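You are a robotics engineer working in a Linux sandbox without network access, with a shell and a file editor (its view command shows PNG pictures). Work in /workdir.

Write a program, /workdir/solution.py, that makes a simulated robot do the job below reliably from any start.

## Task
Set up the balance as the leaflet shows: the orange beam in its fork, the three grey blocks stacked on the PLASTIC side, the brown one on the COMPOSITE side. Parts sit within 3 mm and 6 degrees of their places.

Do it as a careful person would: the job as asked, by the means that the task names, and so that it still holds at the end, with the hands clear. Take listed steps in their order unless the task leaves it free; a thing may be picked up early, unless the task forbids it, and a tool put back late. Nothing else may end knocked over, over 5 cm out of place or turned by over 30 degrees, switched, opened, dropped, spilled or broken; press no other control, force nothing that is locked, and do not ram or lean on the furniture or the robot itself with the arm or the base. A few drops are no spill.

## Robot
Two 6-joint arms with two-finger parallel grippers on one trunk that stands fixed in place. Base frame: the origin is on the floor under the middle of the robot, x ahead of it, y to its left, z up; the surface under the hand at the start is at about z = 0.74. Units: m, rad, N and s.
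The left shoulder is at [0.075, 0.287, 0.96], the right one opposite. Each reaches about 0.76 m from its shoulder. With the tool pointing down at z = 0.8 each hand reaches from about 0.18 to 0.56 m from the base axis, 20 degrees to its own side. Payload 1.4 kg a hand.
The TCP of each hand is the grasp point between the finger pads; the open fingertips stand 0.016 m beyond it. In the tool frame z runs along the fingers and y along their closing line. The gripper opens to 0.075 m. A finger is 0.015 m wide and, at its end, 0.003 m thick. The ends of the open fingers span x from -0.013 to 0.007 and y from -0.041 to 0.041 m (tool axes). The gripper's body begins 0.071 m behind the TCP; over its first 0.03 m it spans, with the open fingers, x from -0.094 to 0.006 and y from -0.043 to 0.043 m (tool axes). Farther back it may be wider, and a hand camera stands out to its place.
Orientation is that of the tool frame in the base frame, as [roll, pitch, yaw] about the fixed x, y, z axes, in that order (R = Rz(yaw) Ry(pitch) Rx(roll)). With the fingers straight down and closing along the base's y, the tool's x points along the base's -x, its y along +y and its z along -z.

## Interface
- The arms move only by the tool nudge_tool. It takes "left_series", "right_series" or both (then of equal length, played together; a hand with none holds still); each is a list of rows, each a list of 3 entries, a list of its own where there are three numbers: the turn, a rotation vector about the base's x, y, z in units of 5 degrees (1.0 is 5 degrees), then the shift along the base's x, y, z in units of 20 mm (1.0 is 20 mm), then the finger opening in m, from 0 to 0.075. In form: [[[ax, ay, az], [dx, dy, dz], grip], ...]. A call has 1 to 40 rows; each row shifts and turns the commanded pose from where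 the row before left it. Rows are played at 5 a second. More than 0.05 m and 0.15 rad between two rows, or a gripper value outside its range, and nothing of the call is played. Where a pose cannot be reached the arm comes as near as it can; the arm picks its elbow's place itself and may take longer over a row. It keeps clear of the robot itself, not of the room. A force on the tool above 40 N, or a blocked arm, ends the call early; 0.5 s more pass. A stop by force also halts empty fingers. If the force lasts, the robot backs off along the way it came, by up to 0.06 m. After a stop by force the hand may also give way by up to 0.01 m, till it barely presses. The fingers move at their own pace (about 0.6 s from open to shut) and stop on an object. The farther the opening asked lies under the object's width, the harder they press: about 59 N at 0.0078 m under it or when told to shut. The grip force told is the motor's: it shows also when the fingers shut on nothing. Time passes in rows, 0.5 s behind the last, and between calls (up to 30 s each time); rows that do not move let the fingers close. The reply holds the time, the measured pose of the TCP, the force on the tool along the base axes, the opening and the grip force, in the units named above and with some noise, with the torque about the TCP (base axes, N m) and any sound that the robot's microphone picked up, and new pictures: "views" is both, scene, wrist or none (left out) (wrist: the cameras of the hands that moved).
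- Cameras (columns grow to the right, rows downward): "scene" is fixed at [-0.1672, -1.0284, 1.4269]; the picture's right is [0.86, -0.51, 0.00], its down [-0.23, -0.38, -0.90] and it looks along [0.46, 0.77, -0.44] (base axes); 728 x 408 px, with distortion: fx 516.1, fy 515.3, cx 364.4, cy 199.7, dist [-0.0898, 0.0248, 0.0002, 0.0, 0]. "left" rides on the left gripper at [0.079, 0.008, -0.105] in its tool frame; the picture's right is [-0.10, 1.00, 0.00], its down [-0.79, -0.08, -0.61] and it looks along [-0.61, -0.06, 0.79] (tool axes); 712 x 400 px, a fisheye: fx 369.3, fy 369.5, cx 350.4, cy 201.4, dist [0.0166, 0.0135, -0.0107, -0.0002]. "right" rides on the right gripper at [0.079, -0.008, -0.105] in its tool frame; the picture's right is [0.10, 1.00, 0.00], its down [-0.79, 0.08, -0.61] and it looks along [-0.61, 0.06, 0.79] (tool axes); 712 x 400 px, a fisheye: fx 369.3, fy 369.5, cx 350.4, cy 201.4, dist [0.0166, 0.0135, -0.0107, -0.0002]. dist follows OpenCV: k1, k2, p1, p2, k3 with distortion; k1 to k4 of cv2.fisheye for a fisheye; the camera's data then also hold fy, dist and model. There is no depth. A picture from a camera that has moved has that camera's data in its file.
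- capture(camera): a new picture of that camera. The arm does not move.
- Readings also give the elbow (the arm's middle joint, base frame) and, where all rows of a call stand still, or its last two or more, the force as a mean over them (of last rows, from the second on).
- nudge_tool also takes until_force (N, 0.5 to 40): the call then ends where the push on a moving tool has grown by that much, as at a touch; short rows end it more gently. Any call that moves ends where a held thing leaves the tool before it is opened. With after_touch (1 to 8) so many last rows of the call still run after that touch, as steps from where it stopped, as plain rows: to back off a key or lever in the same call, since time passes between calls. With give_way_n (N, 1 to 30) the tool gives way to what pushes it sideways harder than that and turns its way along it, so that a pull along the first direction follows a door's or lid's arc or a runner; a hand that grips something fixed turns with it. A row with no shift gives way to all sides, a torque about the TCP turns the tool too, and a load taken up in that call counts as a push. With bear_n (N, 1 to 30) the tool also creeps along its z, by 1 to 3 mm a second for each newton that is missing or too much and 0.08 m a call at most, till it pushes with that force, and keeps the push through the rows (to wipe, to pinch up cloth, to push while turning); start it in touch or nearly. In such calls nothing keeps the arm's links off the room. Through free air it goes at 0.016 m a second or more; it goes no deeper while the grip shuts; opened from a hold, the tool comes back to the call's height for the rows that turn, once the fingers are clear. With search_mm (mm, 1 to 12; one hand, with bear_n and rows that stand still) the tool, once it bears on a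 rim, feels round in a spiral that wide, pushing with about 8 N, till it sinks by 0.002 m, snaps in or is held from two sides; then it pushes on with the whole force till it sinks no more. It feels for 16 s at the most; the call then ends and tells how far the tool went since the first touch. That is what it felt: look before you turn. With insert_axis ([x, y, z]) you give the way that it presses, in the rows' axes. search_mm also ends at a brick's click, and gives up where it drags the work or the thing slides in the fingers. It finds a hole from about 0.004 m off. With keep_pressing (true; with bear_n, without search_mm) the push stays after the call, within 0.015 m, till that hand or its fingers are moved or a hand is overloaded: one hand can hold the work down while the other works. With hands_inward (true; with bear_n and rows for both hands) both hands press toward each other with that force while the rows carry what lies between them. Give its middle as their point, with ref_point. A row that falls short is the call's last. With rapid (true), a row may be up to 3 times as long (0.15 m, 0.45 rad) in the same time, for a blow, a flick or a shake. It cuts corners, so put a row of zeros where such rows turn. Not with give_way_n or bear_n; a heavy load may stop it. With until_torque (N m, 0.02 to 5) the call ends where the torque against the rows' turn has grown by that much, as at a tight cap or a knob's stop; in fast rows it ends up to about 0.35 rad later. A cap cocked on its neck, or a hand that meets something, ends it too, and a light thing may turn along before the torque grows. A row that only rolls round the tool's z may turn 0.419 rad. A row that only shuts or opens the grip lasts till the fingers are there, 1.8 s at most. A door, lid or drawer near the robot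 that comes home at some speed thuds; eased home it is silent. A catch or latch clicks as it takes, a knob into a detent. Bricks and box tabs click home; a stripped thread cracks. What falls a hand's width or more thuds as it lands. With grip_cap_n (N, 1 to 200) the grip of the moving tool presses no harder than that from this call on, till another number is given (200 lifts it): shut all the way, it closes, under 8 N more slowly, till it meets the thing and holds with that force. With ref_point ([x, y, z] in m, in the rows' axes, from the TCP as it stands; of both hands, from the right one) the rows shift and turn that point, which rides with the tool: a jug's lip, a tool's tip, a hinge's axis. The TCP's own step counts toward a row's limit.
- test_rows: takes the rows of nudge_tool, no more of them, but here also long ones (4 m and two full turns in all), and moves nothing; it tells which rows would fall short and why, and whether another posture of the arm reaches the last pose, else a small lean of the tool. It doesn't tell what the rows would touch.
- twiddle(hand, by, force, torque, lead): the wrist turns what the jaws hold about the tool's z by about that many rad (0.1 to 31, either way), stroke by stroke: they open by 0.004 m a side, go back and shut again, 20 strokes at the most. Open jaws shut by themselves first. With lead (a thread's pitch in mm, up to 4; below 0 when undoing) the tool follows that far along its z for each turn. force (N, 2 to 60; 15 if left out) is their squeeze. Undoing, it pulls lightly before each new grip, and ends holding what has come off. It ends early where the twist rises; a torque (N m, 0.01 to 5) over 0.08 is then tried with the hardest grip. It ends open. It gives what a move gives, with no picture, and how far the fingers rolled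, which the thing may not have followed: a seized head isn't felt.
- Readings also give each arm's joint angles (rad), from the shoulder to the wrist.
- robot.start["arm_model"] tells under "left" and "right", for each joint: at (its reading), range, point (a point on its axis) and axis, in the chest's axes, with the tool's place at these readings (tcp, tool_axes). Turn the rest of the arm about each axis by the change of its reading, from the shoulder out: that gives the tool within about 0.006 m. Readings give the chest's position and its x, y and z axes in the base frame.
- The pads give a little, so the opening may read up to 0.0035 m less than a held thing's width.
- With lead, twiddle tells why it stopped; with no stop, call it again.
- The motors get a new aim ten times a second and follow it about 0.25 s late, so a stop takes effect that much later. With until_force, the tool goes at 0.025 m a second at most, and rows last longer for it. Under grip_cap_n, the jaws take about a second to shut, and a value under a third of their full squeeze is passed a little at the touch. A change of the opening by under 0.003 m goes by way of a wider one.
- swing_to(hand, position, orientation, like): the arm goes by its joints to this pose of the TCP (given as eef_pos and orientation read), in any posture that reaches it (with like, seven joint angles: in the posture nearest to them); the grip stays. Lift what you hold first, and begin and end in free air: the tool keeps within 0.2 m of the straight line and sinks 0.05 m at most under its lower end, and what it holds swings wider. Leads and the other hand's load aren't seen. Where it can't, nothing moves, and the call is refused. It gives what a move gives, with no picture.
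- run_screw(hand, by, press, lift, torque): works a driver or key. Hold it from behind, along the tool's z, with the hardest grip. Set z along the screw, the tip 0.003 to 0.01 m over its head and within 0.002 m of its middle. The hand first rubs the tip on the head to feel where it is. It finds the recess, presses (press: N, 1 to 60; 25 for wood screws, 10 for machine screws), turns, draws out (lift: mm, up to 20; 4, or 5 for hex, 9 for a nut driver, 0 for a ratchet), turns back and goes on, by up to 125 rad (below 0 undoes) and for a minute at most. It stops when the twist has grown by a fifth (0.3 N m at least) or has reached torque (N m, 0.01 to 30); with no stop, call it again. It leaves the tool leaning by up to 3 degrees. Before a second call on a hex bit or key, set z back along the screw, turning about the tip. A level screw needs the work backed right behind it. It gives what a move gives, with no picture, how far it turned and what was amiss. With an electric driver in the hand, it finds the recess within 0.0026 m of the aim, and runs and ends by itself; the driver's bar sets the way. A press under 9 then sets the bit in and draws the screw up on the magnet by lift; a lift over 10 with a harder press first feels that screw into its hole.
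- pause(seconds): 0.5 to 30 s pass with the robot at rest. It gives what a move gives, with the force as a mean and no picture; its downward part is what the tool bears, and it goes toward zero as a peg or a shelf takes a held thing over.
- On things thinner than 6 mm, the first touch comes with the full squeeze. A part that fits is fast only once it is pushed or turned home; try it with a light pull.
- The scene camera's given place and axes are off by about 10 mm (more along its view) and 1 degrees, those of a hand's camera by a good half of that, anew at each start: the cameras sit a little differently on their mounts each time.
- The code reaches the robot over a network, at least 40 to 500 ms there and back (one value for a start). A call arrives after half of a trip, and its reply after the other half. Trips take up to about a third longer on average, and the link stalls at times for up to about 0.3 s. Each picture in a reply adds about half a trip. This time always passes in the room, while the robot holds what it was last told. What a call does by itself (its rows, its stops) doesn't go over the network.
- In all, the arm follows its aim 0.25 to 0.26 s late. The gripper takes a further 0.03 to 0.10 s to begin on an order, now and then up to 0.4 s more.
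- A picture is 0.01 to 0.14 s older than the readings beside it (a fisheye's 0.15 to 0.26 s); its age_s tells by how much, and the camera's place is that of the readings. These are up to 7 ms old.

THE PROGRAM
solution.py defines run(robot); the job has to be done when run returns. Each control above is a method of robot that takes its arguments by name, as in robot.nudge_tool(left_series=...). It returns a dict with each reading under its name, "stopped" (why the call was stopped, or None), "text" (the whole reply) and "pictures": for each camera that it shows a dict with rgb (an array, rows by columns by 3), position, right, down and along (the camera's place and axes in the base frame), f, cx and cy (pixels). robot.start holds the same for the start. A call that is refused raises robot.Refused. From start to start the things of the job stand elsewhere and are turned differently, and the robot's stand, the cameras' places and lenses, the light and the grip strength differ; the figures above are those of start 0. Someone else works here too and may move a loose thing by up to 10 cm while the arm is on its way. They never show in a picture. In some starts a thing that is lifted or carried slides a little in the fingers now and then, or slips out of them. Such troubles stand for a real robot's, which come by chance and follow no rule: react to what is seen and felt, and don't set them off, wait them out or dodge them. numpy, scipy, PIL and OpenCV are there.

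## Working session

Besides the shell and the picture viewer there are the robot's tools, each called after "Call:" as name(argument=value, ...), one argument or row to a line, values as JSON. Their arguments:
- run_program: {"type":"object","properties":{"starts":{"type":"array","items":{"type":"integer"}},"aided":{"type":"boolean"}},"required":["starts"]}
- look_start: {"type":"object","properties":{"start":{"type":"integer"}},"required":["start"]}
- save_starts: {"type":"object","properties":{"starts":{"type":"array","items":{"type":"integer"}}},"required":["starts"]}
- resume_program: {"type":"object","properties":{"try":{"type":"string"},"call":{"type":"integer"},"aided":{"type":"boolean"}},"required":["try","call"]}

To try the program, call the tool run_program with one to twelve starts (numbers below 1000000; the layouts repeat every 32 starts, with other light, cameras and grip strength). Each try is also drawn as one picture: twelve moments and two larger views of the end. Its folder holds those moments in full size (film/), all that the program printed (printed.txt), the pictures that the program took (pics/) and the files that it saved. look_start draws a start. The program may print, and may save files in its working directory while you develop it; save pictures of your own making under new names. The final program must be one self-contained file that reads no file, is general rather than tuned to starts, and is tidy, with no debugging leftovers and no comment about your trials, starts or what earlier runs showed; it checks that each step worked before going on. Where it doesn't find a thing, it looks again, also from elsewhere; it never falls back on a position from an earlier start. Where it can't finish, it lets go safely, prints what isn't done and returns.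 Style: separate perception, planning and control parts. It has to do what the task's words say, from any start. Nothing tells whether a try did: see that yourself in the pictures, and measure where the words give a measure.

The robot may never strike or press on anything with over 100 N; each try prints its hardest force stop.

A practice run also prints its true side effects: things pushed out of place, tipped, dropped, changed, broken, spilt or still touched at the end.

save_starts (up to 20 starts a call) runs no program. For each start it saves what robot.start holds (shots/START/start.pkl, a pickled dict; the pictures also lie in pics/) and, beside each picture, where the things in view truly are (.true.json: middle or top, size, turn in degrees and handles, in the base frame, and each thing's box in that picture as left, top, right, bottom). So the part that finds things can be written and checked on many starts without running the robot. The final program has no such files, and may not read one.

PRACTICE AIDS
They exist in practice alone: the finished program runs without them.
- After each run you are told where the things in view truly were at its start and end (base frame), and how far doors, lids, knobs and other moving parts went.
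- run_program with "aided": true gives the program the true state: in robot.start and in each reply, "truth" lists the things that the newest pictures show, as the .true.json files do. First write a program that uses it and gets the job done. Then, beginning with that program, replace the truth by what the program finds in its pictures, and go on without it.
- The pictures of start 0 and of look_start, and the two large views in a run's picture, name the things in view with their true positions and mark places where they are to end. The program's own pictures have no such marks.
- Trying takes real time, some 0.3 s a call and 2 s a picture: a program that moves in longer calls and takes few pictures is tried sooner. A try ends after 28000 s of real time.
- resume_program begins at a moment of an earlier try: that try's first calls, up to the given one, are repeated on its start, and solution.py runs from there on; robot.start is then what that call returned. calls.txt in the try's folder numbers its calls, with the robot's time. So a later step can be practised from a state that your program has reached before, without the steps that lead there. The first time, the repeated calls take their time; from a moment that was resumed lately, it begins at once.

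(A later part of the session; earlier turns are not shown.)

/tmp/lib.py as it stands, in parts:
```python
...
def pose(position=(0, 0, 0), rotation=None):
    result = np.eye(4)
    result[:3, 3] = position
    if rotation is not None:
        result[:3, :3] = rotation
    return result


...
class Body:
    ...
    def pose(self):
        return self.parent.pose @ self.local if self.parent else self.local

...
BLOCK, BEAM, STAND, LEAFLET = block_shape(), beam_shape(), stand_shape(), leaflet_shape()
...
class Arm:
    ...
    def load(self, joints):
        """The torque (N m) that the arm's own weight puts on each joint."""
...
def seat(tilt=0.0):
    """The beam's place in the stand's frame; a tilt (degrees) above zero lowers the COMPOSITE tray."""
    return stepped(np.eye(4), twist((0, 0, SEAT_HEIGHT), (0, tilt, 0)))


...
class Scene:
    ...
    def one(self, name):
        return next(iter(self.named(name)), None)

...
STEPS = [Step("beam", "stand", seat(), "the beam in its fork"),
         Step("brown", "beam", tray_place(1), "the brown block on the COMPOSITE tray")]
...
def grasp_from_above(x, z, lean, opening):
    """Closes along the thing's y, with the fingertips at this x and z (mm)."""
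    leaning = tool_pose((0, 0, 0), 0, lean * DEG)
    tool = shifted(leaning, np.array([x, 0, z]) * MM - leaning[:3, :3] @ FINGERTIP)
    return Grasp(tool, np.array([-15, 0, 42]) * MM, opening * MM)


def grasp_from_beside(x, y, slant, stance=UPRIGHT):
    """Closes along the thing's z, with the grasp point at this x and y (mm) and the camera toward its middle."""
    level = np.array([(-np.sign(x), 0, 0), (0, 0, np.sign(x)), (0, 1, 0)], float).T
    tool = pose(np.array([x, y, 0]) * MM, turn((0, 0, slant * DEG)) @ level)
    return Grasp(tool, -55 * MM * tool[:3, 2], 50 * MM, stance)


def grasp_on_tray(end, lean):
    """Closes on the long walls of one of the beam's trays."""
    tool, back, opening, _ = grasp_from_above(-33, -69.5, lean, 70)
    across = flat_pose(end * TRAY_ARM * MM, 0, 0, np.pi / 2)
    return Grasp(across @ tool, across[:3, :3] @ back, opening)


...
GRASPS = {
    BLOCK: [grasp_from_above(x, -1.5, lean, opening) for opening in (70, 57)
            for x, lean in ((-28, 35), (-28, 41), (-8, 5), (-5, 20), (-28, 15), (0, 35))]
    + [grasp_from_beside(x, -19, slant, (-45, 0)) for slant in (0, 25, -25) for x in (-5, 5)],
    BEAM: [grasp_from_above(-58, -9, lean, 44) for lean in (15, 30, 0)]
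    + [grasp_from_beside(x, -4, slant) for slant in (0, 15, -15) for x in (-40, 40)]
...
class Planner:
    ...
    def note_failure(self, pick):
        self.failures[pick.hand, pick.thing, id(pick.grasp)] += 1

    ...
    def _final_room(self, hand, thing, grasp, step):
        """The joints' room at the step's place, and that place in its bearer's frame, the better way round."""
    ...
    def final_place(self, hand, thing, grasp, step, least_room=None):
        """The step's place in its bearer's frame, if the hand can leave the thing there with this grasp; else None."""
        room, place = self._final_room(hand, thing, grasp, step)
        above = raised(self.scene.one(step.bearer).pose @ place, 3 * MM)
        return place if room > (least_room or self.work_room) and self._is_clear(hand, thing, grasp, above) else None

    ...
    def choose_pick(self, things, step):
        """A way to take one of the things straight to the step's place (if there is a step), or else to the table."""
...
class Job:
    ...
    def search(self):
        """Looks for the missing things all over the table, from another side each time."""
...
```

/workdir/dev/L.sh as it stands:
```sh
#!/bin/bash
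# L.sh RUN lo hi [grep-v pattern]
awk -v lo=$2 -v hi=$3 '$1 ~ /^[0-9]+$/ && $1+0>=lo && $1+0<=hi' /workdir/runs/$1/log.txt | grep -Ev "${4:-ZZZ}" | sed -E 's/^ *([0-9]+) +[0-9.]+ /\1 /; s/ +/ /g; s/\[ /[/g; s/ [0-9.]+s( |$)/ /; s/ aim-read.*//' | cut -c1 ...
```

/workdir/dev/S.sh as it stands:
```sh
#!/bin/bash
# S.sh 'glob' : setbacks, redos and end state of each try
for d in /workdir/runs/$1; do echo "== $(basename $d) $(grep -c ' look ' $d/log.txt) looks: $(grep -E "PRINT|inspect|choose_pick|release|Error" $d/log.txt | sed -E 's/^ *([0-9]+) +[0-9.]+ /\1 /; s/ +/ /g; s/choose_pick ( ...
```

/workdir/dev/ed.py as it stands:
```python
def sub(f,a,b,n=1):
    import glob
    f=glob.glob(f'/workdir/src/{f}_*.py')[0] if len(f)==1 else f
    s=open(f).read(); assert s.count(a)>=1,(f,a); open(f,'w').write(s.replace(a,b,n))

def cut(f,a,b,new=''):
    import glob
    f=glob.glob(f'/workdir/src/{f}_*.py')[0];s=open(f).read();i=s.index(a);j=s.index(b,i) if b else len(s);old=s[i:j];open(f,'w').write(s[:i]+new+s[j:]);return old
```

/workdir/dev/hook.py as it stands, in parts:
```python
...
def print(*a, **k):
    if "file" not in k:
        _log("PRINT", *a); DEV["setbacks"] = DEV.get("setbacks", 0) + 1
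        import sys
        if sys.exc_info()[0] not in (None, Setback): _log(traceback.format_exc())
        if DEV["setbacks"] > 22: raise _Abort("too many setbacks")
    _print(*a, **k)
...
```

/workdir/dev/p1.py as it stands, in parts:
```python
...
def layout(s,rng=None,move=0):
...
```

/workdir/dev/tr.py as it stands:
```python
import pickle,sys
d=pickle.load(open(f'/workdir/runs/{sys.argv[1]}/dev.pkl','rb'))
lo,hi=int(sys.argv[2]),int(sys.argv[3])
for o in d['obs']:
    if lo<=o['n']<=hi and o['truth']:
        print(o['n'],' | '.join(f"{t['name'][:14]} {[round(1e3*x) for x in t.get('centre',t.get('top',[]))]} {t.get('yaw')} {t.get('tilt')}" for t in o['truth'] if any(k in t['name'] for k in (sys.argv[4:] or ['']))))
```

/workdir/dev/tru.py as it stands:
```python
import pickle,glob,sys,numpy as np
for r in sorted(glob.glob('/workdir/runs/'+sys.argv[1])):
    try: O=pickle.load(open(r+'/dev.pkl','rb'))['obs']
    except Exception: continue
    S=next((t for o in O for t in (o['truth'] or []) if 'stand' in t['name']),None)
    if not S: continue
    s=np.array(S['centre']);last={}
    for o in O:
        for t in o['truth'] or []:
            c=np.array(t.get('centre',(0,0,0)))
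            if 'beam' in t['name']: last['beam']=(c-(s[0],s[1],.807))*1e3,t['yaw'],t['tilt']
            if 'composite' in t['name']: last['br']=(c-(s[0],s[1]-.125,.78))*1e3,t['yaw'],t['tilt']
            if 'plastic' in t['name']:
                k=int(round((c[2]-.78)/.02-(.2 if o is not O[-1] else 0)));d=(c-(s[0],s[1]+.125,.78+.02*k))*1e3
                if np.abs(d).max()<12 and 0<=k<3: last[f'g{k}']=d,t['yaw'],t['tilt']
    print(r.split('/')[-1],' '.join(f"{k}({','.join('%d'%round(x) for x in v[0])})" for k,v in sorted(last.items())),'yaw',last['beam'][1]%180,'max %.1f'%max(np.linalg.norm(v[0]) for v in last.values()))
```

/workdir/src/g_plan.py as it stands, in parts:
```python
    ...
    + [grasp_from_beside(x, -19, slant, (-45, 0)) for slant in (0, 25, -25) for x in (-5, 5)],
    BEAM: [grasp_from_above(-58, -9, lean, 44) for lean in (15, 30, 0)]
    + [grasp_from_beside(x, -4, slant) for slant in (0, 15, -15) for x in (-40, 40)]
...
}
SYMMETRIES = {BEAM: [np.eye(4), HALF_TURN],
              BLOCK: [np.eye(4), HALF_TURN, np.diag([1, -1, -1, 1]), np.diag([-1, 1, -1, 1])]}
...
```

Call:
run_program(
  starts=[76,66,67,68,69,70,71,72,73,75,79,95],
  aided=true,
)

```text
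start 76: the program ran to its end; ended at 539 s after 254 calls; force stops 0; side effects: none; picture: runs/023_start76/film.png
truly, at the start (base frame, m): orange beam middle [0.587, 0.474, 0.781], turned -124.0 degrees; plastic block middle [0.417, -0.063, 0.75], turned 61.0 degrees; plastic block middle [0.46, -0.289, 0.75], turned -163.0 degrees; plastic block middle [0.476, 0.171, 0.75], turned 10.0 degrees; composite block middle [0.536, -0.144, 0.75], turned 151.0 degrees; vice jaw middle [0.183, -0.63, 0.95], slid to -0.0 (shut 0.0, open 0.08)
truly, at the end (base frame, m): orange beam middle [0.577, 0.14, 0.807], turned -90.0 degrees; plastic block middle [0.576, 0.264, 0.8], turned 90.0 degrees; plastic block middle [0.577, 0.265, 0.82], turned -90.0 degrees; plastic block middle [0.577, 0.265, 0.78], turned 90.0 degrees; composite block middle [0.577, 0.015, 0.78], turned 90.0 degrees; vice jaw middle [0.183, -0.63, 0.95], slid to -0.0 (shut 0.0, open 0.08)
truly, parts that move: vice jaw slides from 0 (shut) to 80 (open) mm: -0 at the start, -0 to -0 on the way, -0 at the end; vice screw bar turns from 0 (shut) to 200 (open) degrees: -0 at the start, -0 to -0 on the way, -0 at the end
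Setback: the right arm was stopped (stopped in row 10 (right hand): the held thing left the tool; the commanded pose is now the measured one).
Setback: the left arm was stopped (stopped in row 8 (left hand): the held thing left the tool; the commanded pose is now the measured one).
calls 254 time 538.4 placed 5

start 66: the program ran to its end; ended at 472 s after 215 calls; force stops 0; side effects: none; picture: runs/023_start66/film.png
truly, at the start (base frame, m): orange beam middle [0.641, 0.389, 0.781], turned 127.0 degrees; plastic block middle [0.439, -0.108, 0.75], turned 102.0 degrees; plastic block middle [0.495, -0.351, 0.75], turned 34.0 degrees; plastic block middle [0.44, 0.038, 0.75], turned -117.0 degrees; composite block middle [0.45, -0.211, 0.75], turned -88.0 degrees; balance stand middle [0.577, -0.01, 0.796], turned -90.0 degrees; balance leaflet middle [0.696, -0.395, 0.873], turned -90.0 degrees
truly, at the end (base frame, m): orange beam middle [0.577, -0.01, 0.807], turned 90.0 degrees; plastic block middle [0.577, 0.115, 0.8], turned 90.0 degrees; plastic block middle [0.577, 0.115, 0.82], turned -90.0 degrees; plastic block middle [0.577, 0.116, 0.78], turned -90.0 degrees; composite block middle [0.575, -0.134, 0.78], turned -90.0 degrees; vice jaw middle [0.182, -0.78, 0.95], slid to -0.0 (shut 0.0, open 0.08); balance leaflet middle [0.696, -0.395, 0.873], turned -90.0 degrees
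truly, parts that move: vice jaw slides from 0 (shut) to 80 (open) mm: -0 at the start, -0 to -0 on the way, -0 at the end
Setback: the brown is no longer where it was.
calls 215 time 472.0 placed 5

start 67: the program ran to its end; ended at 388 s after 173 calls; force stops 0; side effects: none; picture: runs/023_start67/film.png
truly, at the start (base frame, m): orange beam middle [0.475, 0.303, 0.781], turned -47.0 degrees; plastic block middle [0.426, -0.354, 0.75], turned 169.0 degrees; plastic block middle [0.327, -0.203, 0.75], turned 133.0 degrees; plastic block middle [0.314, 0.025, 0.75], turned -107.0 degrees; composite block middle [0.373, -0.553, 0.75], turned 81.0 degrees; balance stand middle [0.477, -0.06, 0.796], turned -90.0 degrees; balance leaflet middle [0.596, -0.445, 0.873], turned -90.0 degrees
truly, at the end (base frame, m): orange beam middle [0.477, -0.06, 0.807], turned -90.0 degrees; plastic block middle [0.478, 0.065, 0.801], turned 90.0 degrees; plastic block middle [0.478, 0.066, 0.781], turned 90.0 degrees; plastic block middle [0.478, 0.064, 0.821], turned -91.0 degrees; composite block middle [0.476, -0.185, 0.779], turned 90.0 degrees; balance leaflet middle [0.596, -0.445, 0.873], turned -90.0 degrees
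truly, parts that move: vice jaw slides from 0 (shut) to 80 (open) mm: -0 at the start, -0 to -0 on the way, -0 at the end; vice screw bar turns from 0 (shut) to 200 (open) degrees: -0 at the start, -0 to -0 on the way, -0 at the end
Setback: the beam is no longer where it was.
calls 173 time 387.6 placed 5

start 68: the program ran to its end; ended at 516 s after 222 calls; force stops 0; side effects: none; picture: runs/023_start68/film.png
truly, at the start (base frame, m): orange beam middle [0.528, 0.308, 0.781], turned -129.0 degrees; plastic block middle [0.405, -0.239, 0.75], turned -25.0 degrees; plastic block middle [0.391, -0.462, 0.75], turned -80.0 degrees; plastic block middle [0.373, -0.008, 0.75], turned -148.0 degrees; composite block middle [0.429, -0.34, 0.75], turned 90.0 degrees; balance stand middle [0.527, -0.06, 0.796], turned -90.0 degrees; balance leaflet middle [0.646, -0.445, 0.873], turned -90.0 degrees
truly, at the end (base frame, m): orange beam middle [0.527, -0.06, 0.807], turned 90.0 degrees; plastic block middle [0.527, 0.064, 0.8], turned -90.0 degrees; plastic block middle [0.527, 0.065, 0.82], turned -90.0 degrees; plastic block middle [0.527, 0.065, 0.78], turned -90.0 degrees; composite block middle [0.527, -0.185, 0.78], turned 90.0 degrees; balance leaflet middle [0.646, -0.445, 0.873], turned -90.0 degrees
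truly, parts that move: vice jaw slides from 0 (shut) to 80 (open) mm: -0 at the start, -0 to -0 on the way, -0 at the end
Setback: the right arm was stopped (stopped in row 8 (right hand): the held thing left the tool; the commanded pose is now the measured one).
Setback: the grey is no longer where it was.
calls 222 time 516.2 placed 5

start 69: the program ran to its end; ended at 478 s after 227 calls; force stops 0; side effects: none; picture: runs/023_start69/film.png
truly, at the start (base frame, m): orange beam middle [0.543, 0.328, 0.781], turned 179.0 degrees; plastic block middle [0.33, -0.175, 0.75], turned 2.0 degrees; plastic block middle [0.386, -0.512, 0.75], turned 162.0 degrees; plastic block middle [0.32, -0.06, 0.75], turned -178.0 degrees; composite block middle [0.427, -0.301, 0.75], turned 14.0 degrees; balance stand middle [0.477, -0.06, 0.796], turned -90.0 degrees; balance leaflet middle [0.596, -0.445, 0.873], turned -90.0 degrees
truly, at the end (base frame, m): orange beam middle [0.477, -0.06, 0.807], turned 90.0 degrees; plastic block middle [0.478, 0.065, 0.801], turned 90.0 degrees; plastic block middle [0.478, 0.064, 0.821], turned -90.0 degrees; plastic block middle [0.477, 0.065, 0.781], turned -90.0 degrees; composite block middle [0.475, -0.185, 0.779], turned 89.0 degrees; balance leaflet middle [0.596, -0.445, 0.873], turned -90.0 degrees
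Setback: the brown is no longer where it was.
Setback: the left arm was stopped (stopped in row 8 (left hand): the held thing left the tool; the commanded pose is now the measured one).
calls 227 time 478.3 placed 5

start 70: the program ran to its end; ended at 540 s after 265 calls; force stops 0; side effects: none; picture: runs/023_start70/film.png
truly, at the start (base frame, m): orange beam middle [0.605, 0.388, 0.781], turned 143.0 degrees; plastic block middle [0.497, -0.133, 0.75], turned 23.0 degrees; plastic block middle [0.539, -0.429, 0.75], turned 28.0 degrees; plastic block middle [0.478, 0.134, 0.75], turned 169.0 degrees; composite block middle [0.483, -0.011, 0.75], turned 157.0 degrees; vice jaw middle [0.232, -0.73, 0.95], slid to -0.0 (shut 0.0, open 0.08); vice screw bar middle [0.158, -0.73, 0.926], turned to -0.0 degrees (shut 0.0, open 200.0)
truly, at the end (base frame, m): orange beam middle [0.625, 0.04, 0.807], turned 90.0 degrees; plastic block middle [0.626, 0.165, 0.799], turned 90.0 degrees; plastic block middle [0.625, 0.166, 0.819], turned 90.0 degrees; plastic block middle [0.626, 0.164, 0.779], turned -90.0 degrees; composite block middle [0.625, -0.085, 0.78], turned 89.0 degrees; vice jaw middle [0.232, -0.73, 0.95], slid to -0.0 (shut 0.0, open 0.08); vice screw bar middle [0.158, -0.73, 0.926], turned to -0.0 degrees (shut 0.0, open 200.0)
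truly, parts that move: vice jaw slides from 0 (shut) to 80 (open) mm: -0 at the start, -0 to -0 on the way, -0 at the end; vice screw bar turns from 0 (shut) to 200 (open) degrees: -0 at the start, -0 to -0 on the way, -0 at the end
calls 265 time 539.7 placed 5

start 71: the program ran to its end; ended at 667 s after 252 calls; force stops 0; side effects: none; picture: runs/023_start71/film.png
truly, at the start (base frame, m): orange beam middle [0.41, 0.374, 0.781], turned -75.0 degrees; plastic block middle [0.418, -0.447, 0.75], turned 92.0 degrees; plastic block middle [0.417, -0.25, 0.75], turned -23.0 degrees; plastic block middle [0.317, 0.001, 0.75], turned -82.0 degrees; composite block middle [0.342, -0.132, 0.75], turned 94.0 degrees; balance stand middle [0.477, 0.04, 0.796], turned -90.0 degrees; balance leaflet middle [0.596, -0.345, 0.873], turned -90.0 degrees
truly, at the end (base frame, m): orange beam middle [0.477, 0.04, 0.807], turned -90.0 degrees; plastic block middle [0.477, 0.165, 0.82], turned -90.0 degrees; plastic block middle [0.477, 0.165, 0.8], turned 90.0 degrees; plastic block middle [0.476, 0.165, 0.78], turned -90.0 degrees; composite block middle [0.476, -0.085, 0.78], turned 90.0 degrees; balance leaflet middle [0.596, -0.345, 0.873], turned -90.0 degrees; vice jaw middle [0.082, -0.73, 0.95], slid to -0.0 (shut 0.0, open 0.08); vice screw bar middle [0.008, -0.73, 0.926], turned to -0.0 degrees (shut 0.0, open 200.0)
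truly, parts that move: vice jaw slides from 0 (shut) to 80 (open) mm: -0 at the start, -0 to -0 on the way, -0 at the end; vice screw bar turns from 0 (shut) to 200 (open) degrees: -0 at the start, -0 to -0 on the way, -0 at the end
calls 252 time 667.1 placed 5

start 72: the program ran to its end; ended at 497 s after 221 calls; force stops 0; side effects: none; picture: runs/023_start72/film.png
truly, at the start (base frame, m): orange beam middle [0.34, 0.248, 0.781], turned 88.0 degrees; plastic block middle [0.332, -0.147, 0.75], turned -33.0 degrees; plastic block middle [0.371, -0.388, 0.75], turned -16.0 degrees; plastic block middle [0.332, 0.024, 0.75], turned -40.0 degrees; composite block middle [0.369, -0.274, 0.75], turned -46.0 degrees; balance stand middle [0.477, 0.04, 0.796], turned -90.0 degrees; balance leaflet middle [0.596, -0.345, 0.873], turned -90.0 degrees
truly, at the end (base frame, m): orange beam middle [0.477, 0.04, 0.807], turned 90.0 degrees; plastic block middle [0.476, 0.164, 0.8], turned 90.0 degrees; plastic block middle [0.477, 0.165, 0.82], turned -90.0 degrees; plastic block middle [0.478, 0.166, 0.78], turned 90.0 degrees; composite block middle [0.477, -0.084, 0.78], turned -90.0 degrees; balance leaflet middle [0.596, -0.345, 0.873], turned -90.0 degrees
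truly, parts that move: vice jaw slides from 0 (shut) to 80 (open) mm: -0 at the start, -0 to -0 on the way, -0 at the end; vice screw bar turns from 0 (shut) to 200 (open) degrees: -0 at the start, -0 to -0 on the way, -0 at the end
Setback: the left arm was stopped (stopped in row 9 (left hand): the held thing left the tool; the commanded pose is now the measured one).
calls 221 time 497.2 placed 5

start 73: the program ran to its end; ended at 471 s after 195 calls; force stops 0; side effects: none; picture: runs/023_start73/film.png
truly, at the start (base frame, m): orange beam middle [0.465, 0.462, 0.781], turned 117.0 degrees; plastic block middle [0.383, -0.057, 0.75], turned 80.0 degrees; plastic block middle [0.36, -0.264, 0.75], turned -166.0 degrees; plastic block middle [0.396, 0.037, 0.75], turned -59.0 degrees; composite block middle [0.468, -0.261, 0.75], turned 130.0 degrees; balance stand middle [0.527, 0.09, 0.796], turned -90.0 degrees; balance leaflet middle [0.646, -0.295, 0.873], turned -90.0 degrees
truly, at the end (base frame, m): orange beam middle [0.527, 0.09, 0.807], turned -90.0 degrees; plastic block middle [0.527, 0.214, 0.8], turned 90.0 degrees; plastic block middle [0.527, 0.214, 0.82], turned 90.0 degrees; plastic block middle [0.527, 0.215, 0.78], turned -90.0 degrees; composite block middle [0.526, -0.035, 0.78], turned 90.0 degrees; vice jaw middle [0.132, -0.68, 0.95], slid to -0.0 (shut 0.0, open 0.08); vice screw bar middle [0.058, -0.68, 0.926], turned to -0.0 degrees (shut 0.0, open 200.0); balance leaflet middle [0.646, -0.295, 0.873], turned -90.0 degrees
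truly, parts that move: vice jaw slides from 0 (shut) to 80 (open) mm: -0 at the start, -0 to -0 on the way, -0 at the end; vice screw bar turns from 0 (shut) to 200 (open) degrees: -0 at the start, -0 to -0 on the way, -0 at the end
Setback: there is no free way for the left hand.
calls 195 time 471.2 placed 5

start 75: the program ran to its end; ended at 409 s after 180 calls; force stops 0; side effects: none; picture: runs/023_start75/film.png
truly, at the start (base frame, m): orange beam middle [0.556, 0.371, 0.781], turned -147.0 degrees; plastic block middle [0.388, -0.099, 0.75], turned -96.0 degrees; plastic block middle [0.482, -0.38, 0.75], turned -29.0 degrees; plastic block middle [0.41, 0.167, 0.75], turned 173.0 degrees; composite block middle [0.414, -0.253, 0.75], turned 112.0 degrees; balance stand middle [0.527, 0.04, 0.796], turned -90.0 degrees; balance leaflet middle [0.646, -0.345, 0.873], turned -90.0 degrees
truly, at the end (base frame, m): orange beam middle [0.527, 0.04, 0.807], turned 90.0 degrees; plastic block middle [0.527, 0.164, 0.8], turned -90.0 degrees; plastic block middle [0.528, 0.166, 0.82], turned -90.0 degrees; plastic block middle [0.527, 0.166, 0.78], turned -90.0 degrees; composite block middle [0.526, -0.085, 0.78], turned 90.0 degrees; vice jaw middle [0.132, -0.73, 0.95], slid to -0.0 (shut 0.0, open 0.08); balance leaflet middle [0.646, -0.345, 0.873], turned -90.0 degrees
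truly, parts that move: vice jaw slides from 0 (shut) to 80 (open) mm: -0 at the start, -0 to -0 on the way, -0 at the end; vice screw bar turns from 0 (shut) to 200 (open) degrees: -0 at the start, -0 to -0 on the way, -0 at the end
calls 180 time 409.2 placed 5

start 79: the program ran to its end; ended at 583 s after 267 calls; force stops 0; side effects: none; picture: runs/023_start79/film.png
truly, at the start (base frame, m): orange beam middle [0.551, 0.414, 0.781], turned -13.0 degrees; plastic block middle [0.399, 0.014, 0.75], turned 172.0 degrees; plastic block middle [0.444, -0.281, 0.75], turned -49.0 degrees; plastic block middle [0.392, 0.22, 0.75], turned 137.0 degrees; composite block middle [0.368, -0.174, 0.75], turned 93.0 degrees; vice jaw middle [0.132, -0.68, 0.95], slid to -0.0 (shut 0.0, open 0.08); balance stand middle [0.527, 0.09, 0.796], turned -90.0 degrees; vice screw bar middle [0.058, -0.68, 0.926], turned to -0.0 degrees (shut 0.0, open 200.0); balance leaflet middle [0.646, -0.295, 0.873], turned -90.0 degrees
truly, at the end (base frame, m): orange beam middle [0.527, 0.09, 0.807], turned -90.0 degrees; plastic block middle [0.528, 0.215, 0.8], turned -90.0 degrees; plastic block middle [0.528, 0.215, 0.82], turned -90.0 degrees; plastic block middle [0.527, 0.215, 0.78], turned 90.0 degrees; composite block middle [0.527, -0.034, 0.78], turned 90.0 degrees; vice jaw middle [0.132, -0.68, 0.95], slid to -0.0 (shut 0.0, open 0.08); vice screw bar middle [0.058, -0.68, 0.926], turned to -0.0 degrees (shut 0.0, open 200.0); balance leaflet middle [0.646, -0.295, 0.873], turned -90.0 degrees
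truly, parts that move: vice jaw slides from 0 (shut) to 80 (open) mm: -0 at the start, -0 to -0 on the way, -0 at the end; vice screw bar turns from 0 (shut) to 200 (open) degrees: -0 at the start, -0 to -0 on the way, -0 at the end
Setback: the left arm was stopped (stopped in row 11 (left hand): the held thing left the tool; the commanded pose is now the measured one).
Setback: the left arm was stopped (stopped in row 13 (left hand): the held thing left the tool; the commanded pose is now the measured one).
calls 267 time 582.5 placed 5

start 95: the program ran to its end; ended at 484 s after 223 calls; force stops 0; side effects: none; picture: runs/023_start95/film.png
truly, at the start (base frame, m): orange beam middle [0.619, 0.286, 0.781], turned 121.0 degrees; plastic block middle [0.437, -0.243, 0.75], turned -18.0 degrees; plastic block middle [0.515, -0.556, 0.75], turned 1.0 degrees; plastic block middle [0.435, -0.103, 0.75], turned 178.0 degrees; composite block middle [0.454, -0.366, 0.75], turned 21.0 degrees; vice jaw middle [0.182, -0.83, 0.95], slid to -0.0 (shut 0.0, open 0.08); balance stand middle [0.577, -0.06, 0.796], turned -90.0 degrees
truly, at the end (base frame, m): orange beam middle [0.577, -0.06, 0.807], turned 90.0 degrees; plastic block middle [0.578, 0.065, 0.8], turned -90.0 degrees; plastic block middle [0.578, 0.065, 0.82], turned 90.0 degrees; plastic block middle [0.577, 0.066, 0.78], turned -90.0 degrees; composite block middle [0.577, -0.185, 0.78], turned 90.0 degrees; balance leaflet middle [0.687, -0.447, 0.873], turned -91.0 degrees
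truly, parts that move: vice jaw slides from 0 (shut) to 80 (open) mm: -0 at the start, -0 to -0 on the way, -0 at the end
Setback: the brown would not go to its place.
calls 223 time 483.6 placed 5
```

```bash
cd /workdir; dev/S.sh '023*'; cd dev; export OMP_NUM_THREADS=1; python tru.py '023*'; python slips.py | grep 023; cat > lfm.py <<'E'
import pickle,glob,sys,numpy as np
for r in sorted(glob.glob('/workdir/runs/'+sys.argv[1])):
    O=pickle.load(open(r+'/dev.pkl','rb'))['obs']; out=[]
    for k in('leaflet','stand'):
        L=np.array([[*t['centre'],t['yaw']] for o in O for t in o['truth'] or [] if k in t['name']])
        out.append(f"{k} {np.ptp(L[:,:3],axis=0).max()*1e3:.0f}mm {np.ptp(L[:,3]):.0f}deg" if len(L) else 'none')
    print(r[-11:],*out)
E
python lfm.py '02[23]*'
```

```text
== 023_start66 83 looks:  18l4be+ 42r0br 48 ! brown is no longer where it was. 50?be 53r3be+ 81r0br+ 105l0gr+ 133l0gr+ 155r0gr_ 178l0gr+ 211?gr
== 023_start67 61 looks:  18l1be 24 ! beam is no longer where it was. 26l1be+ 57r0br+ 84r0gr+ 117r0gr+ 139l9gr+ 169?gr
== 023_start68 86 looks:  18l0be_ 44l12be+ 69r0br 79 ! right SLIP 82r0br+ 106l0gr 112 ! grey is no longer where it was. 114l0gr+ 138r0gr+ 166r11gr_ 188l0gr+ 218?gr
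== 023_start69 82 looks:  18l1be+ 46r0br 52 ! brown is no longer where it was. 54?be 57r0br+ 88l0gr 100 ! left SLIP 103l0gr+ 134l0gr+ 157r0gr+ 192?gr 195l0gr+ 223?gr
== 023_start70 102 looks:  18l4be+ 48?be 51l4be+ 78?be 81l4be+ 114r0br+ 144l0gr+ 182l0gr+ 204r0gr_ 228l0gr+ 261?gr
== 023_start71 95 looks:  18l0be+ 45r2br_ 65l0br+ 92l2gr_ 112l0gr+ 145r0gr_ 169l0gr+ 196r0gr_ 216l0gr+ 248?gr
== 023_start72 83 looks:  18l0be 27 ! left SLIP 33l0be+ 57r0br+ 83l0gr+ 112l0gr+ 134?gr 137l0gr+ 162r0gr_ 186l0gr+ 217?gr
== 023_start73 71 looks:  18l1be 28 !re is no free way for the left hand.+ 46r0br+ 74l0gr+ 102l0gr+ 130r0gr_ 153l0gr+ 191?gr
== 023_start75 68 looks:  18l1be+ 46r0br+ 71l0gr+ 102l0gr+ 125r2gr_ 146l0gr+ 176?gr
== 023_start76 90 looks:  18l13be+ 46r0br 59 ! right SLIP 65r0br+ 97l0gr 111 ! left SLIP 114l0gr+ 152l0gr+ 183r0gr_ 205l0gr+ 250?gr
== 023_start79 92 looks:  18l1be 34 ! left SLIP 38l1be 52 ! left SLIP 58l1be+ 89r0br+ 142l0gr+ 169l0gr+ 197r0gr_ 222?br 225l0gr+ 263?gr
== 023_start95 84 looks:  18l4be+ 47?be 50l4be+ 75r0br 101 ! brown would not go to its place.+ 124l0gr+ 161r1gr+ 187r1gr+ 219?gr
023_start66 beam(0,0,0) br(-2,1,0) g0(0,1,0) g1(0,0,0) g2(0,0,0) yaw 90.0 max 2.2
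023_start67 beam(0,0,0) br(-1,0,-1) g0(1,1,1) g1(1,0,1) g2(1,-1,1) yaw 90.0 max 1.7
023_start68 beam(0,0,0) br(0,0,0) g0(0,0,0) g1(0,-1,0) g2(0,0,0) yaw 90.0 max 1.0
023_start69 beam(0,0,0) br(-2,0,-1) g0(0,0,1) g1(1,0,1) g2(1,-1,1) yaw 90.0 max 2.2
023_start70 beam(-2,0,0) br(-2,0,0) g0(-1,-1,-1) g1(-1,0,-1) g2(-2,1,-1) yaw 90.0 max 2.4
023_start71 beam(0,0,0) br(-1,0,0) g0(-1,0,0) g1(0,0,0) g2(0,0,0) yaw 90.0 max 1.0
023_start72 beam(0,0,0) br(0,1,0) g0(1,1,0) g1(-1,-1,0) g2(0,0,0) yaw 90.0 max 1.4
023_start73 beam(0,0,0) br(-1,0,0) g0(0,0,0) g1(0,-1,0) g2(0,-1,0) yaw 90.0 max 1.0
023_start75 beam(0,0,0) br(-1,0,0) g0(0,1,0) g1(0,-1,0) g2(1,1,0) yaw 90.0 max 1.4
023_start76 beam(0,0,0) br(0,0,0) g0(0,0,0) g1(-1,-1,0) g2(0,0,0) yaw 90.0 max 1.4
023_start79 beam(0,0,0) br(0,1,0) g0(0,0,0) g1(1,0,0) g2(1,0,0) yaw 90.0 max 1.0
023_start95 beam(0,0,0) br(0,0,0) g0(0,1,0) g1(1,0,0) g2(1,0,0) yaw 90.0 max 1.0
/workdir/runs/023_start68/dev.pkl 79 no load
/workdir/runs/023_start69/dev.pkl 100 no load
/workdir/runs/023_start72/dev.pkl 27 no load
023_start76 59  brown 10 of 29 from [ -36. -284.   30.] at [ -38. -258.   67.] -> [ -46. -294.   10.] 0
/workdir/runs/023_start76/dev.pkl 111 no load
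023_start79 34  beam 11 of 40 from [ 29. 324. 107.] at [ 21. 319. 231.] -> [-16. 323.  41.] 0
023_start79 52  beam 13 of 20 from [-38.  12. 218.] at [-13.   4. 166.] -> [-18.   0.  66.] 12
022_start64 leaflet 0mm 0deg stand 0mm 0deg
022_start65 leaflet 0mm 0deg stand 0mm 0deg
022_start74 leaflet 0mm 0deg stand 0mm 0deg
022_start76 leaflet 0mm 0deg stand 0mm 0deg
022_start78 leaflet 0mm 0deg stand 0mm 0deg
022_start80 leaflet 0mm 0deg stand 0mm 0deg
022_start82 leaflet 0mm 0deg stand 0mm 0deg
022_start83 leaflet 0mm 0deg stand 0mm 0deg
022_start84 leaflet 0mm 0deg stand 0mm 0deg
022_start87 leaflet 0mm 0deg stand 1mm 0deg
022_start88 leaflet 0mm 0deg stand 0mm 0deg
022_start92 leaflet 0mm 0deg stand 0mm 0deg
023_start66 leaflet 0mm 0deg stand 0mm 0deg
023_start67 leaflet 0mm 0deg stand 0mm 0deg
023_start68 leaflet 0mm 0deg stand 0mm 0deg
023_start69 leaflet 0mm 0deg stand 0mm 0deg
023_start70 leaflet 0mm 0deg stand 0mm 0deg
023_start71 leaflet 0mm 0deg stand 0mm 0deg
023_start72 leaflet 0mm 0deg stand 0mm 0deg
023_start73 leaflet 0mm 0deg stand 0mm 0deg
023_start75 leaflet 0mm 0deg stand 0mm 0deg
023_start76 leaflet 0mm 0deg stand 0mm 0deg
023_start79 leaflet 0mm 0deg stand 0mm 0deg
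023_start95 leaflet 0mm 0deg stand 0mm 0deg
```

```bash
cd /workdir; dev/L.sh 023_start70 28 116 "route" | grep -v "move" | cut -c1-175; python dev/tr.py 023_start70 40 116 beam | awk '{printf "%s ", $0; if (NR%4==0) print ""}' | sed 's/orange beam//g'; dev/L.sh 023_start73 18 33 | cut -c1-175
```

```text
28 look l [0. 0. 0. -0. 0. -0.] be:0.97/103 inhand [-0.6 -0.2 1.2 0.1 -0.7 -0.1]
28 deliver left the beam in its fork
31 look l [1.4 -2.4 -1.8 0.3 -0.2 0.6] st:0.99/290 be:0.97/101 inhand [-0.9 -0.3 1.4 0.1 -0.8 -0.1]
33 look l [-0.1 0.2 -0.1 -0. 0. 0. ] st:0.93/424 be:0.94/101 inhand [-1. -0.4 1.6 -0.1 -0.8 -0. ]
33 align True [0.9 -0.2 0. -0.8 0.8 -0.1] 
35 look l [0.1 -0.2 0.1 0. 0. 0. ] st:0.95/388 be:0.92/101 inhand [-1.1 -0.4 1.7 -0.1 -0.8 0. ]
35 align True [0.1 -1. -1.3 -0.1 0.1 -0.1] 
37 look l [0.2 -0.3 0.7 -0. 0. -0. ] st:0.99/305 be:0.95/92 inhand [-1.2 -0.4 1.7 -0.1 -0.8 0. ]
37 align True [-0.5 0.3 -0.2 -0.1 0.1 -0. ] 
39 look l [0.4 0.2 -0.3 0. 0. 0. ] st:0.99/294 be:0.96/83 inhand [-1.4 -0.5 1.8 -0.1 -0.7 0. ]
43 look l [-0.1 -0.1 0.3 -0.1 0. -0.1] st:0.99/295 be:0.98/82 inhand [-1.5 -0.5 1.9 -0. -0.7 0. ]
45 look l [0.1 -0. 0. -0. 0.1 -0. ] st:0.99/295 be:0.96/82 inhand [-1.5 -0.5 1.9 -0. -0.7 0.1]
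45 align True [-0.7 0.4 0.5 0.2 -0.2 0.2] 
45 release left beam stand 
46 let_go 49.8 
48 look l [0.9 -0.7 -0.6 0.1 -0.1 0.1] st:0.92/319 be:1.00/119 br:1.00/43 | beam [1.4 3.1 -0.4 0.1 0.2 -0.3]
48 inspect beam
51 look l [-0.3 0.7 2.3 0.2 -0.1 0.2] st:0.91/388 be:0.98/395 br:1.00/37 gr:1.00/142 | beam [0.4 1.1 0.1 0.1 0.1 -0. ]
51 review 0 placed be[0.4 1.1 0.1 0.1 0.1 -0. ] 
51 fetch the beam in its fork
51 choose_pick left beam at [611.8 13.9 838.1] grasp 4 turned 0 
54 look l [-0.2 0.2 -1.8 -0.1 0.3 -0. ] st:0.94/357 be:0.97/159 | beam [0.1 1.1 0.3 0.1 0.1 -0.1]
56 look l [-0.3 -0.2 0. -0. -0.4 -0. ] st:0.91/313 be:1.00/120 br:1.00/45 | beam [1.3 3. -0.3 -0.1 0.2 -0.3]
56 align True [-0.2 0.5 -2.4 -0.2 -0.1 0.2] 
58 look l [-0. 1.1 1.4 -0.1 0.3 -0.2] st:0.99/301 be:0.97/90 | beam [1. 0.9 0.1 -0.1 0.4 0.7]
60 look l [0.3 -0.3 0.2 0. -0. 0. ] st:1.00/293 be:0.94/90 | beam [1. 1.1 0. -0.1 0.4 0.6]
60 align True [1.4 -1.3 0.2 -0.7 0.3 -0.5] 
60 take left beam 
61 shut 21.6 
63 look l [0.3 -1.4 -0.4 0.1 -0. 0. ] st:0.93/428 be:0.93/110 inhand [1. 0.1 -0.2 -0.5 1. -0.7]
63 deliver left the beam in its fork
65 look l [-0.2 -0.6 -0.7 0. -0.1 -0.1] st:0.94/462 be:1.00/111 inhand [1.1 0.2 -0.7 -0.6 1.3 -0.6]
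67 look l [-0.4 1.7 0.3 -0. 0. -0. ] st:0.93/434 be:1.00/112 inhand [1.1 0.3 -1.1 -0.5 1.6 -0.6]
67 align True [1.2 -0. 1.3 -0.2 -0.6 -0.8] 
69 look l [0.1 -0.6 0.1 0. 0. 0.1] st:0.94/387 be:0.98/112 inhand [1.2 0.3 -1.3 -0.6 1.9 -0.6]
69 align True [-0.2 0.4 -2.1 -0.4 0.2 -0.2] 
71 look l [0.1 0.2 0. -0.1 0. -0. ] st:0.98/308 be:0.94/104 inhand [1.2 0.4 -1.3 -0.6 1.9 -0.6]
71 align True [-0.5 0.4 -0.7 0.1 0.2 -0. ] 
75 look l [-0.6 -0.4 0.5 0. -0.1 -0.2] st:0.98/305 be:0.96/93 inhand [1.2 0.4 -1.2 -0.5 1.9 -0.5]
75 align True [0.6 0.2 -1. -0. -0.3 -0.2] 
75 release left beam stand 
76 let_go 49.8 
78 look l [1.3 -0.3 -0.7 0.1 0.1 0.3] st:0.88/310 be:1.00/113 br:1.00/53 | beam [0.7 2.7 -0.4 -0.2 -0.1 -1.9]
78 inspect beam
81 look l [-0.2 0.4 1.2 -0. -0.2 0.1] st:0.91/399 be:0.98/394 br:1.00/44 gr:0.97/142 | beam [-0.1 -2.4 -0.1 0.3 -0.1 0.7]
81 review 0 placed be[-0.1 -2.4 -0.1 0.3 -0.1 0.7] 
81 fetch the beam in its fork
81 choose_pick left beam at [608.3 14.5 837.9] grasp 4 turned 0 
84 look l [0.2 0.4 -1.1 -0. 0.4 -0. ] st:0.90/365 be:0.96/159 | beam [-0.5 -2.4 0.3 0. -0.1 0.6]
86 look l [-0.1 -0.1 0.4 -0. -0.2 -0.1] st:0.88/313 be:1.00/117 br:1.00/47 | beam [0.9 0. -0.4 -0.1 -0. 0.2]
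86 align True [-1. 0.3 -1.9 -0.2 0.1 0.3] 
89 look l [-0.6 1. 0.5 -0.1 0. -0.1] st:0.98/297 be:0.99/90 | beam [-0.4 0.9 -0.5 0.1 -0.4 -1.4]
91 look l [0.1 -1.6 -0.3 0. -0.1 0.1] st:0.99/288 be:1.00/90 | beam [-0.3 0.9 -0.6 0. -0.4 -1.4]
91 align True [0.1 -0.7 0.1 0. 0. 0.8] 
91 take left beam 
92 shut 21.7 
94 look l [-0.2 -0.5 -0.2 0.1 -0.1 0. ] st:0.94/424 be:0.95/110 inhand [-0.2 0.4 0.6 -0.1 -0.7 0.1]
94 deliver left the beam in its fork
96 look l [0.3 0.1 -0.4 -0. -0. -0.2] st:0.94/446 be:0.94/111 inhand [0. 0.4 0.6 -0.1 -1. 0. ]
99 look l [-0.1 -0.1 0.4 0. 0.1 0.1] st:0.93/424 be:0.95/111 inhand [0.2 0.4 0.5 -0.2 -1. 0. ]
99 align True [0.2 0.5 -2.1 -0.6 0.5 0.6] 
101 look l [-0.1 1.1 0.2 -0.1 0.1 0. ] st:0.94/397 be:0.94/112 inhand [0.3 0.4 0.5 -0.2 -1.2 0. ]
101 align True [1.4 0.3 1.2 -0.2 0.6 0.1] 
105 look l [0. -0.7 -0.1 0. -0. -0.1] st:0.99/303 be:0.94/102 inhand [0.3 0.5 0.6 -0. -1.2 -0.1]
105 align True [0.6 -0.3 -1.4 0.1 0.1 -0.5] 
109 look l [-0.5 0.4 0.2 0. -0.1 -0.1] st:0.99/300 be:0.84/107 inhand [0.4 0.5 0.7 -0. -1.3 -0.1]
111 look l [0.2 0.1 -0.1 0. 0.1 0.1] st:0.99/303 be:0.91/101 inhand [0.3 0.5 0.8 0. -1.4 -0.1]
111 align True [0.5 -0.3 -0.5 0. -0.3 -0. ] 
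111 release left beam stand 
112 let_go 49.6 
114 look l [1. -0.6 -0.3 -0.1 0. 0.1] st:0.94/312 be:0.99/122 br:1.00/51 | beam [0.9 -0. -0.3 -0.3 -0.1 0.1]
114 review 1 placed be[0.9 -0. -0.3 -0.3 -0.1 0.1] 
114 fetch the brown block on the COMPOSITE tray
114 choose_pick right brown at [463.7 -28.9 750. ] grasp 0 turned 0 
43  [629, 39, 809] 90.0 0 45  [629, 39, 809] 90.0 0 48  [628, 39, 807] 90.0 0 51  [628, 39, 807] 90.0 0 
54  [628, 39, 807] 90.0 0 56  [628, 39, 807] 90.0 0 58  [628, 39, 807] 90.0 0 60  [628, 39, 807] 90.0 0 
63  [628, 40, 843] 90.0 1 65  [606, 40, 857] 90.0 1 67  [625, 39, 844] 90.0 1 69  [625, 41, 833] 91.0 0 
71  [625, 41, 816] 91.0 0 75  [625, 40, 809] 91.0 0 78  [625, 40, 807] 91.0 0 81  [625, 40, 807] 91.0 0 
84  [625, 40, 807] 91.0 0 86  [625, 40, 807] 91.0 0 89  [625, 40, 807] 91.0 0 91  [625, 40, 807] 91.0 0 
94  [626, 39, 842] 90.0 1 96  [623, 42, 859] 92.0 0 99  [625, 40, 841] 92.0 1 101  [625, 39, 836] 91.0 1 
105  [624, 40, 816] 91.0 0 109  [625, 39, 811] 91.0 1 111  [624, 40, 809] 91.0 0 114  [624, 40, 807] 91.0 0 
18 move [0.2 -1.8 -0.9 0.6 0.2 0.1]
18 fetch the beam in its fork
18 choose_pick left beam at [461.9 461.4 812. ] grasp 1 turned 0 
18 route [284.8 390.9 1001.2] [284.8 390.9 1001.2] [457.4 385. 911.5] -> [496.5 393.4 861.5] 
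21 look l [-1.7 -1.8 -5.3 0.9 2.3 -0.6] be:1.00/200 
22 move [1.1 0.4 -0.5 0.1 0.5 -0.2]
23 look l [0.2 0.1 0.4 -0.3 -0.1 0.1] be:1.00/252 
23 align True [1.9 0.5 -0.4 0.3 0.3 -0. ] 
24 move [1. 0.9 -0.4 -0.1 -0. 0.1]
25 look l [-0.7 0. -0.1 0.1 0.5 -0.1] be:1.00/188 
25 align True [-0.9 1.6 0.2 0.4 0.8 0.1] 
25 take left beam 
26 shut 9.5 
27 move [0. -0.4 -0.3 -0.3 -0.1 0.2]
28 look l [0. 0. 0. 0. -0. 0.] be:1.00/149 inhand [-1.4 -0.1 2.6 -0.1 0.9 -0.2]
28 deliver left the beam in its fork
28 route None 
28 PRINT Setback: there is no free way for the left hand.
28 recover
30 move [0.6 0.2 1. 0.4 0.1 0.1]
31 look l [0. 0. 0. 0. -0. -0.] be:1.00/148 inhand [-1.4 -0.1 2.7 -0.1 0.8 -0.2]
31 deliver left the beam in its fork
31 route [485.9 408.9 897.7] [389. 384.2 959. ] [485.3 158.6 959. ] -> [523.4 146.2 879. ] 
```

```bash
cd /workdir/dev; cat > bg.py <<'E'
import pickle,glob,re,sys,numpy as np,collections
rows=collections.defaultdict(list)
for d in sorted(glob.glob('/workdir/runs/'+sys.argv[1])):
    O=pickle.load(open(d+'/dev.pkl','rb'))['obs']; S=next(t for o in O for t in o['truth'] or [] if 'stand' in t['name'])['centre']
    for l in open(d+'/log.txt'):
        w=l.split()
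        if len(w)>4 and w[2]=='choose_pick' and w[3]!='None': g=w[3][0]+re.search(r'grasp (\d+)',l).group(1)
        if len(w)>5 and w[2]=='release' and w[4:6]==['beam','stand']:
            t=next(t for o in O if o['n']>int(w[0]) for t in o['truth'] or [] if 'beam' in t['name'])
            rows[g[1:]].append((round((t['centre'][0]-S[0])*1e3),round(t['yaw']%180-90),S[0]))
for g,v in sorted(rows.items(),key=lambda x:int(x[0])): print(g,len(v),'rms y %.1f yaw %.1f'%tuple(np.sqrt((np.array(v)[:,:2]**2).mean(0))),' '.join(f'{a}/{b}' for a,b,c in v),sorted({c for _,_,c in v}))
E
python bg.py '02[0-3]*'
```

```text
0 8 rms y 0.4 yaw 0.0 0/0 0/0 0/0 1/0 0/0 0/0 0/0 0/0 [0.477, 0.527]
1 11 rms y 0.6 yaw 0.0 1/0 -1/0 0/0 0/0 0/0 0/0 0/0 0/0 0/0 1/0 1/0 [0.477, 0.527]
3 6 rms y 0.7 yaw 0.4 0/0 0/0 -1/-1 -1/0 -1/0 0/0 [0.577, 0.627]
4 20 rms y 1.5 yaw 0.5 2/0 1/0 0/0 -1/1 1/0 1/0 1/0 1/0 1/0 1/0 0/0 1/0 -3/1 -2/0 1/0 1/0 -2/1 -3/1 1/0 1/-1 [0.577, 0.627]
6 1 rms y 2.0 yaw 1.0 -2/1 [0.577]
7 1 rms y 1.0 yaw 1.0 1/1 [0.527]
9 3 rms y 0.0 yaw 0.0 0/0 0/0 0/0 [0.527]
10 1 rms y 0.0 yaw 0.0 0/0 [0.527]
12 8 rms y 0.8 yaw 0.0 1/0 1/0 -1/0 0/0 1/0 0/0 -1/0 0/0 [0.527, 0.577, 0.627]
13 3 rms y 0.8 yaw 0.0 0/0 1/0 1/0 [0.527, 0.577]
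```

```bash
cd /workdir; python - <<'E'
import sys; sys.path.insert(0,'/workdir/dev')
from ed import *
cut('g','    BEAM: [grasp_from_above(-58','SYMMETRIES','''    BEAM: [grasp_from_above(-58, -9, lean, 44) for lean in (15, 30, 0)] + [grasp_on_tray(end, 35) for end in (-1, 1)]
    + [grasp_from_beside(x, -4, slant) for slant in (0, 15, -15) for x in (-40, 40)]
    + [grasp_from_above(x, -9, lean, 44) for x, lean in ((-70, 35), (-35, 30), (35, 20))]
    + [grasp_from_beside(x, -12, 0) for x in (-40, 40)],
}
''')
E
cd dev; export OMP_NUM_THREADS=1; cat > p7.py <<'E'
from p1 import *
for s in eval(sys.argv[1]):
    sc,H=layout(s,np.random.default_rng(s)); P=Planner(sc,H); t=sc.one('beam'); st=STEPS[0]
    def ch():
        pk=P.choose_pick([t],st); 
        if pk is None: return 'none'
        g=[x is pk.grasp for x in GRASPS[BEAM]].index(True)
        return f"{pk.hand.side[0]}{g}{'' if P.final_place(*pk[:3],st) is not None else '>'}({P._final_room(*pk[:3],st)[0]:.2f})",pk
    a=ch()[0]; t.parent=sc.one('stand'); t.local=seat(); out=[]
    for k in range(3):
        b,pk=ch(); out.append(b); P.note_failure(pk); P.note_failure(pk)
    print(s,np.round(sc.one('stand').pose[:2,3],2),a,'again',out,flush=True)
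E
(python p7.py 'range(16)' > /tmp/r1.txt & python p7.py 'range(16,32)' > /tmp/r2.txt; wait); cat /tmp/r1.txt /tmp/r2.txt
```

```text
0 [0.53 0.14] l0(0.26) again ['l0(0.26)', 'l1(0.33)', 'l3(0.93)']
1 [0.63 0.04] l3(0.72) again ['l3(0.72)', 'r4(0.57)', 'l6(0.37)']
2 [ 0.58 -0.01] l3(1.03) again ['l3(1.03)', 'r4(0.93)', 'r5(0.33)']
3 [ 0.48 -0.06] l1(0.56) again ['r0(0.29)', 'l1(0.56)', 'r1(0.47)']
4 [ 0.53 -0.06] l11(0.18) again ['l3(1.02)', 'r3(0.44)', 'r4(1.06)']
5 [ 0.48 -0.06] l1(0.41) again ['r0(0.40)', 'r1(0.55)', 'l1(0.41)']
6 [ 0.63 -0.01] l3(0.66) again ['l3(0.66)', 'r4(0.74)', 'r5(0.36)']
7 [0.48 0.04] l0(0.30) again ['l0(0.30)', 'r1(0.54)', 'l1(0.46)']
8 [0.48 0.04] l0(0.38) again ['l0(0.38)', 'l1(0.54)', 'l3(0.89)']
9 [0.53 0.09] l3(1.03) again ['l1(0.38)', 'l3(1.03)', 'r4(0.99)']
10 [0.63 0.09] l3(0.86) again ['l3(0.86)', 'r4(0.40)', 'l8(0.44)']
11 [0.53 0.04] l1(0.31) again ['l1(0.31)', 'l3(1.11)', 'r4(1.11)']
12 [0.58 0.14] l4(0.56) again ['l3(1.18)', 'r4(0.57)', 'l4(0.56)']
13 [0.48 0.04] l0(0.46) again ['l0(0.46)', 'l1(0.61)', 'r1(0.43)']
14 [ 0.53 -0.01] r14(0.14) again ['l3(1.12)', 'r4(1.14)', 'l6(0.37)']
15 [0.53 0.09] l0(0.29) again ['l0(0.29)', 'l1(0.40)', 'l3(0.95)']
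16 [0.53 0.04] l3(1.20) again ['r1(0.27)', 'l3(1.20)', 'r4(1.17)']
17 [0.63 0.09] l3(0.97) again ['l3(0.97)', 'r6(0.27)', 'l8(0.40)']
18 [0.63 0.09] l1>(-0.37) again ['l3(0.86)', 'r4(0.30)', 'l8(0.41)']
19 [0.63 0.04] l3(0.77) again ['l3(0.77)', 'r4(0.40)', 'l6(0.32)']
20 [ 0.63 -0.06] l10(0.37) again ['l3(0.46)', 'r4(0.73)', 'r5(0.41)']
21 [0.58 0.04] l0>(-0.32) again ['l3(1.07)', 'r4(0.91)', 'r5(0.44)']
22 [ 0.53 -0.01] l3(1.16) again ['l3(1.16)', 'r4(1.15)', 'l6(0.29)']
23 [0.63 0.14] l8(0.37) again ['l3(0.86)', 'r6(0.45)', 'l8(0.37)']
24 [0.58 0.04] l3(1.01) again ['l3(1.01)', 'r4(0.96)', 'r5(0.34)']
25 [ 0.63 -0.01] l3(0.64) again ['l3(0.64)', 'r4(0.85)', 'r5(0.36)']
26 [ 0.58 -0.01] l3(0.77) again ['l3(0.77)', 'r4(1.15)', 'l6(0.36)']
27 [0.53 0.04] l1(0.28) again ['l1(0.28)', 'l3(1.02)', 'r4(1.18)']
28 [ 0.53 -0.01] l1(0.41) again ['l1(0.41)', 'r1(0.25)', 'l3(1.05)']
29 [0.48 0.14] l0(0.41) again ['l0(0.41)', 'l1(0.45)', 'l2(0.32)']
30 [ 0.58 -0.01] l3(1.01) again ['l3(1.01)', 'r4(1.16)', 'r5(0.25)']
31 [ 0.58 -0.06] l3(0.84) again ['l3(0.84)', 'r4(1.19)', 'l6(0.41)']
```

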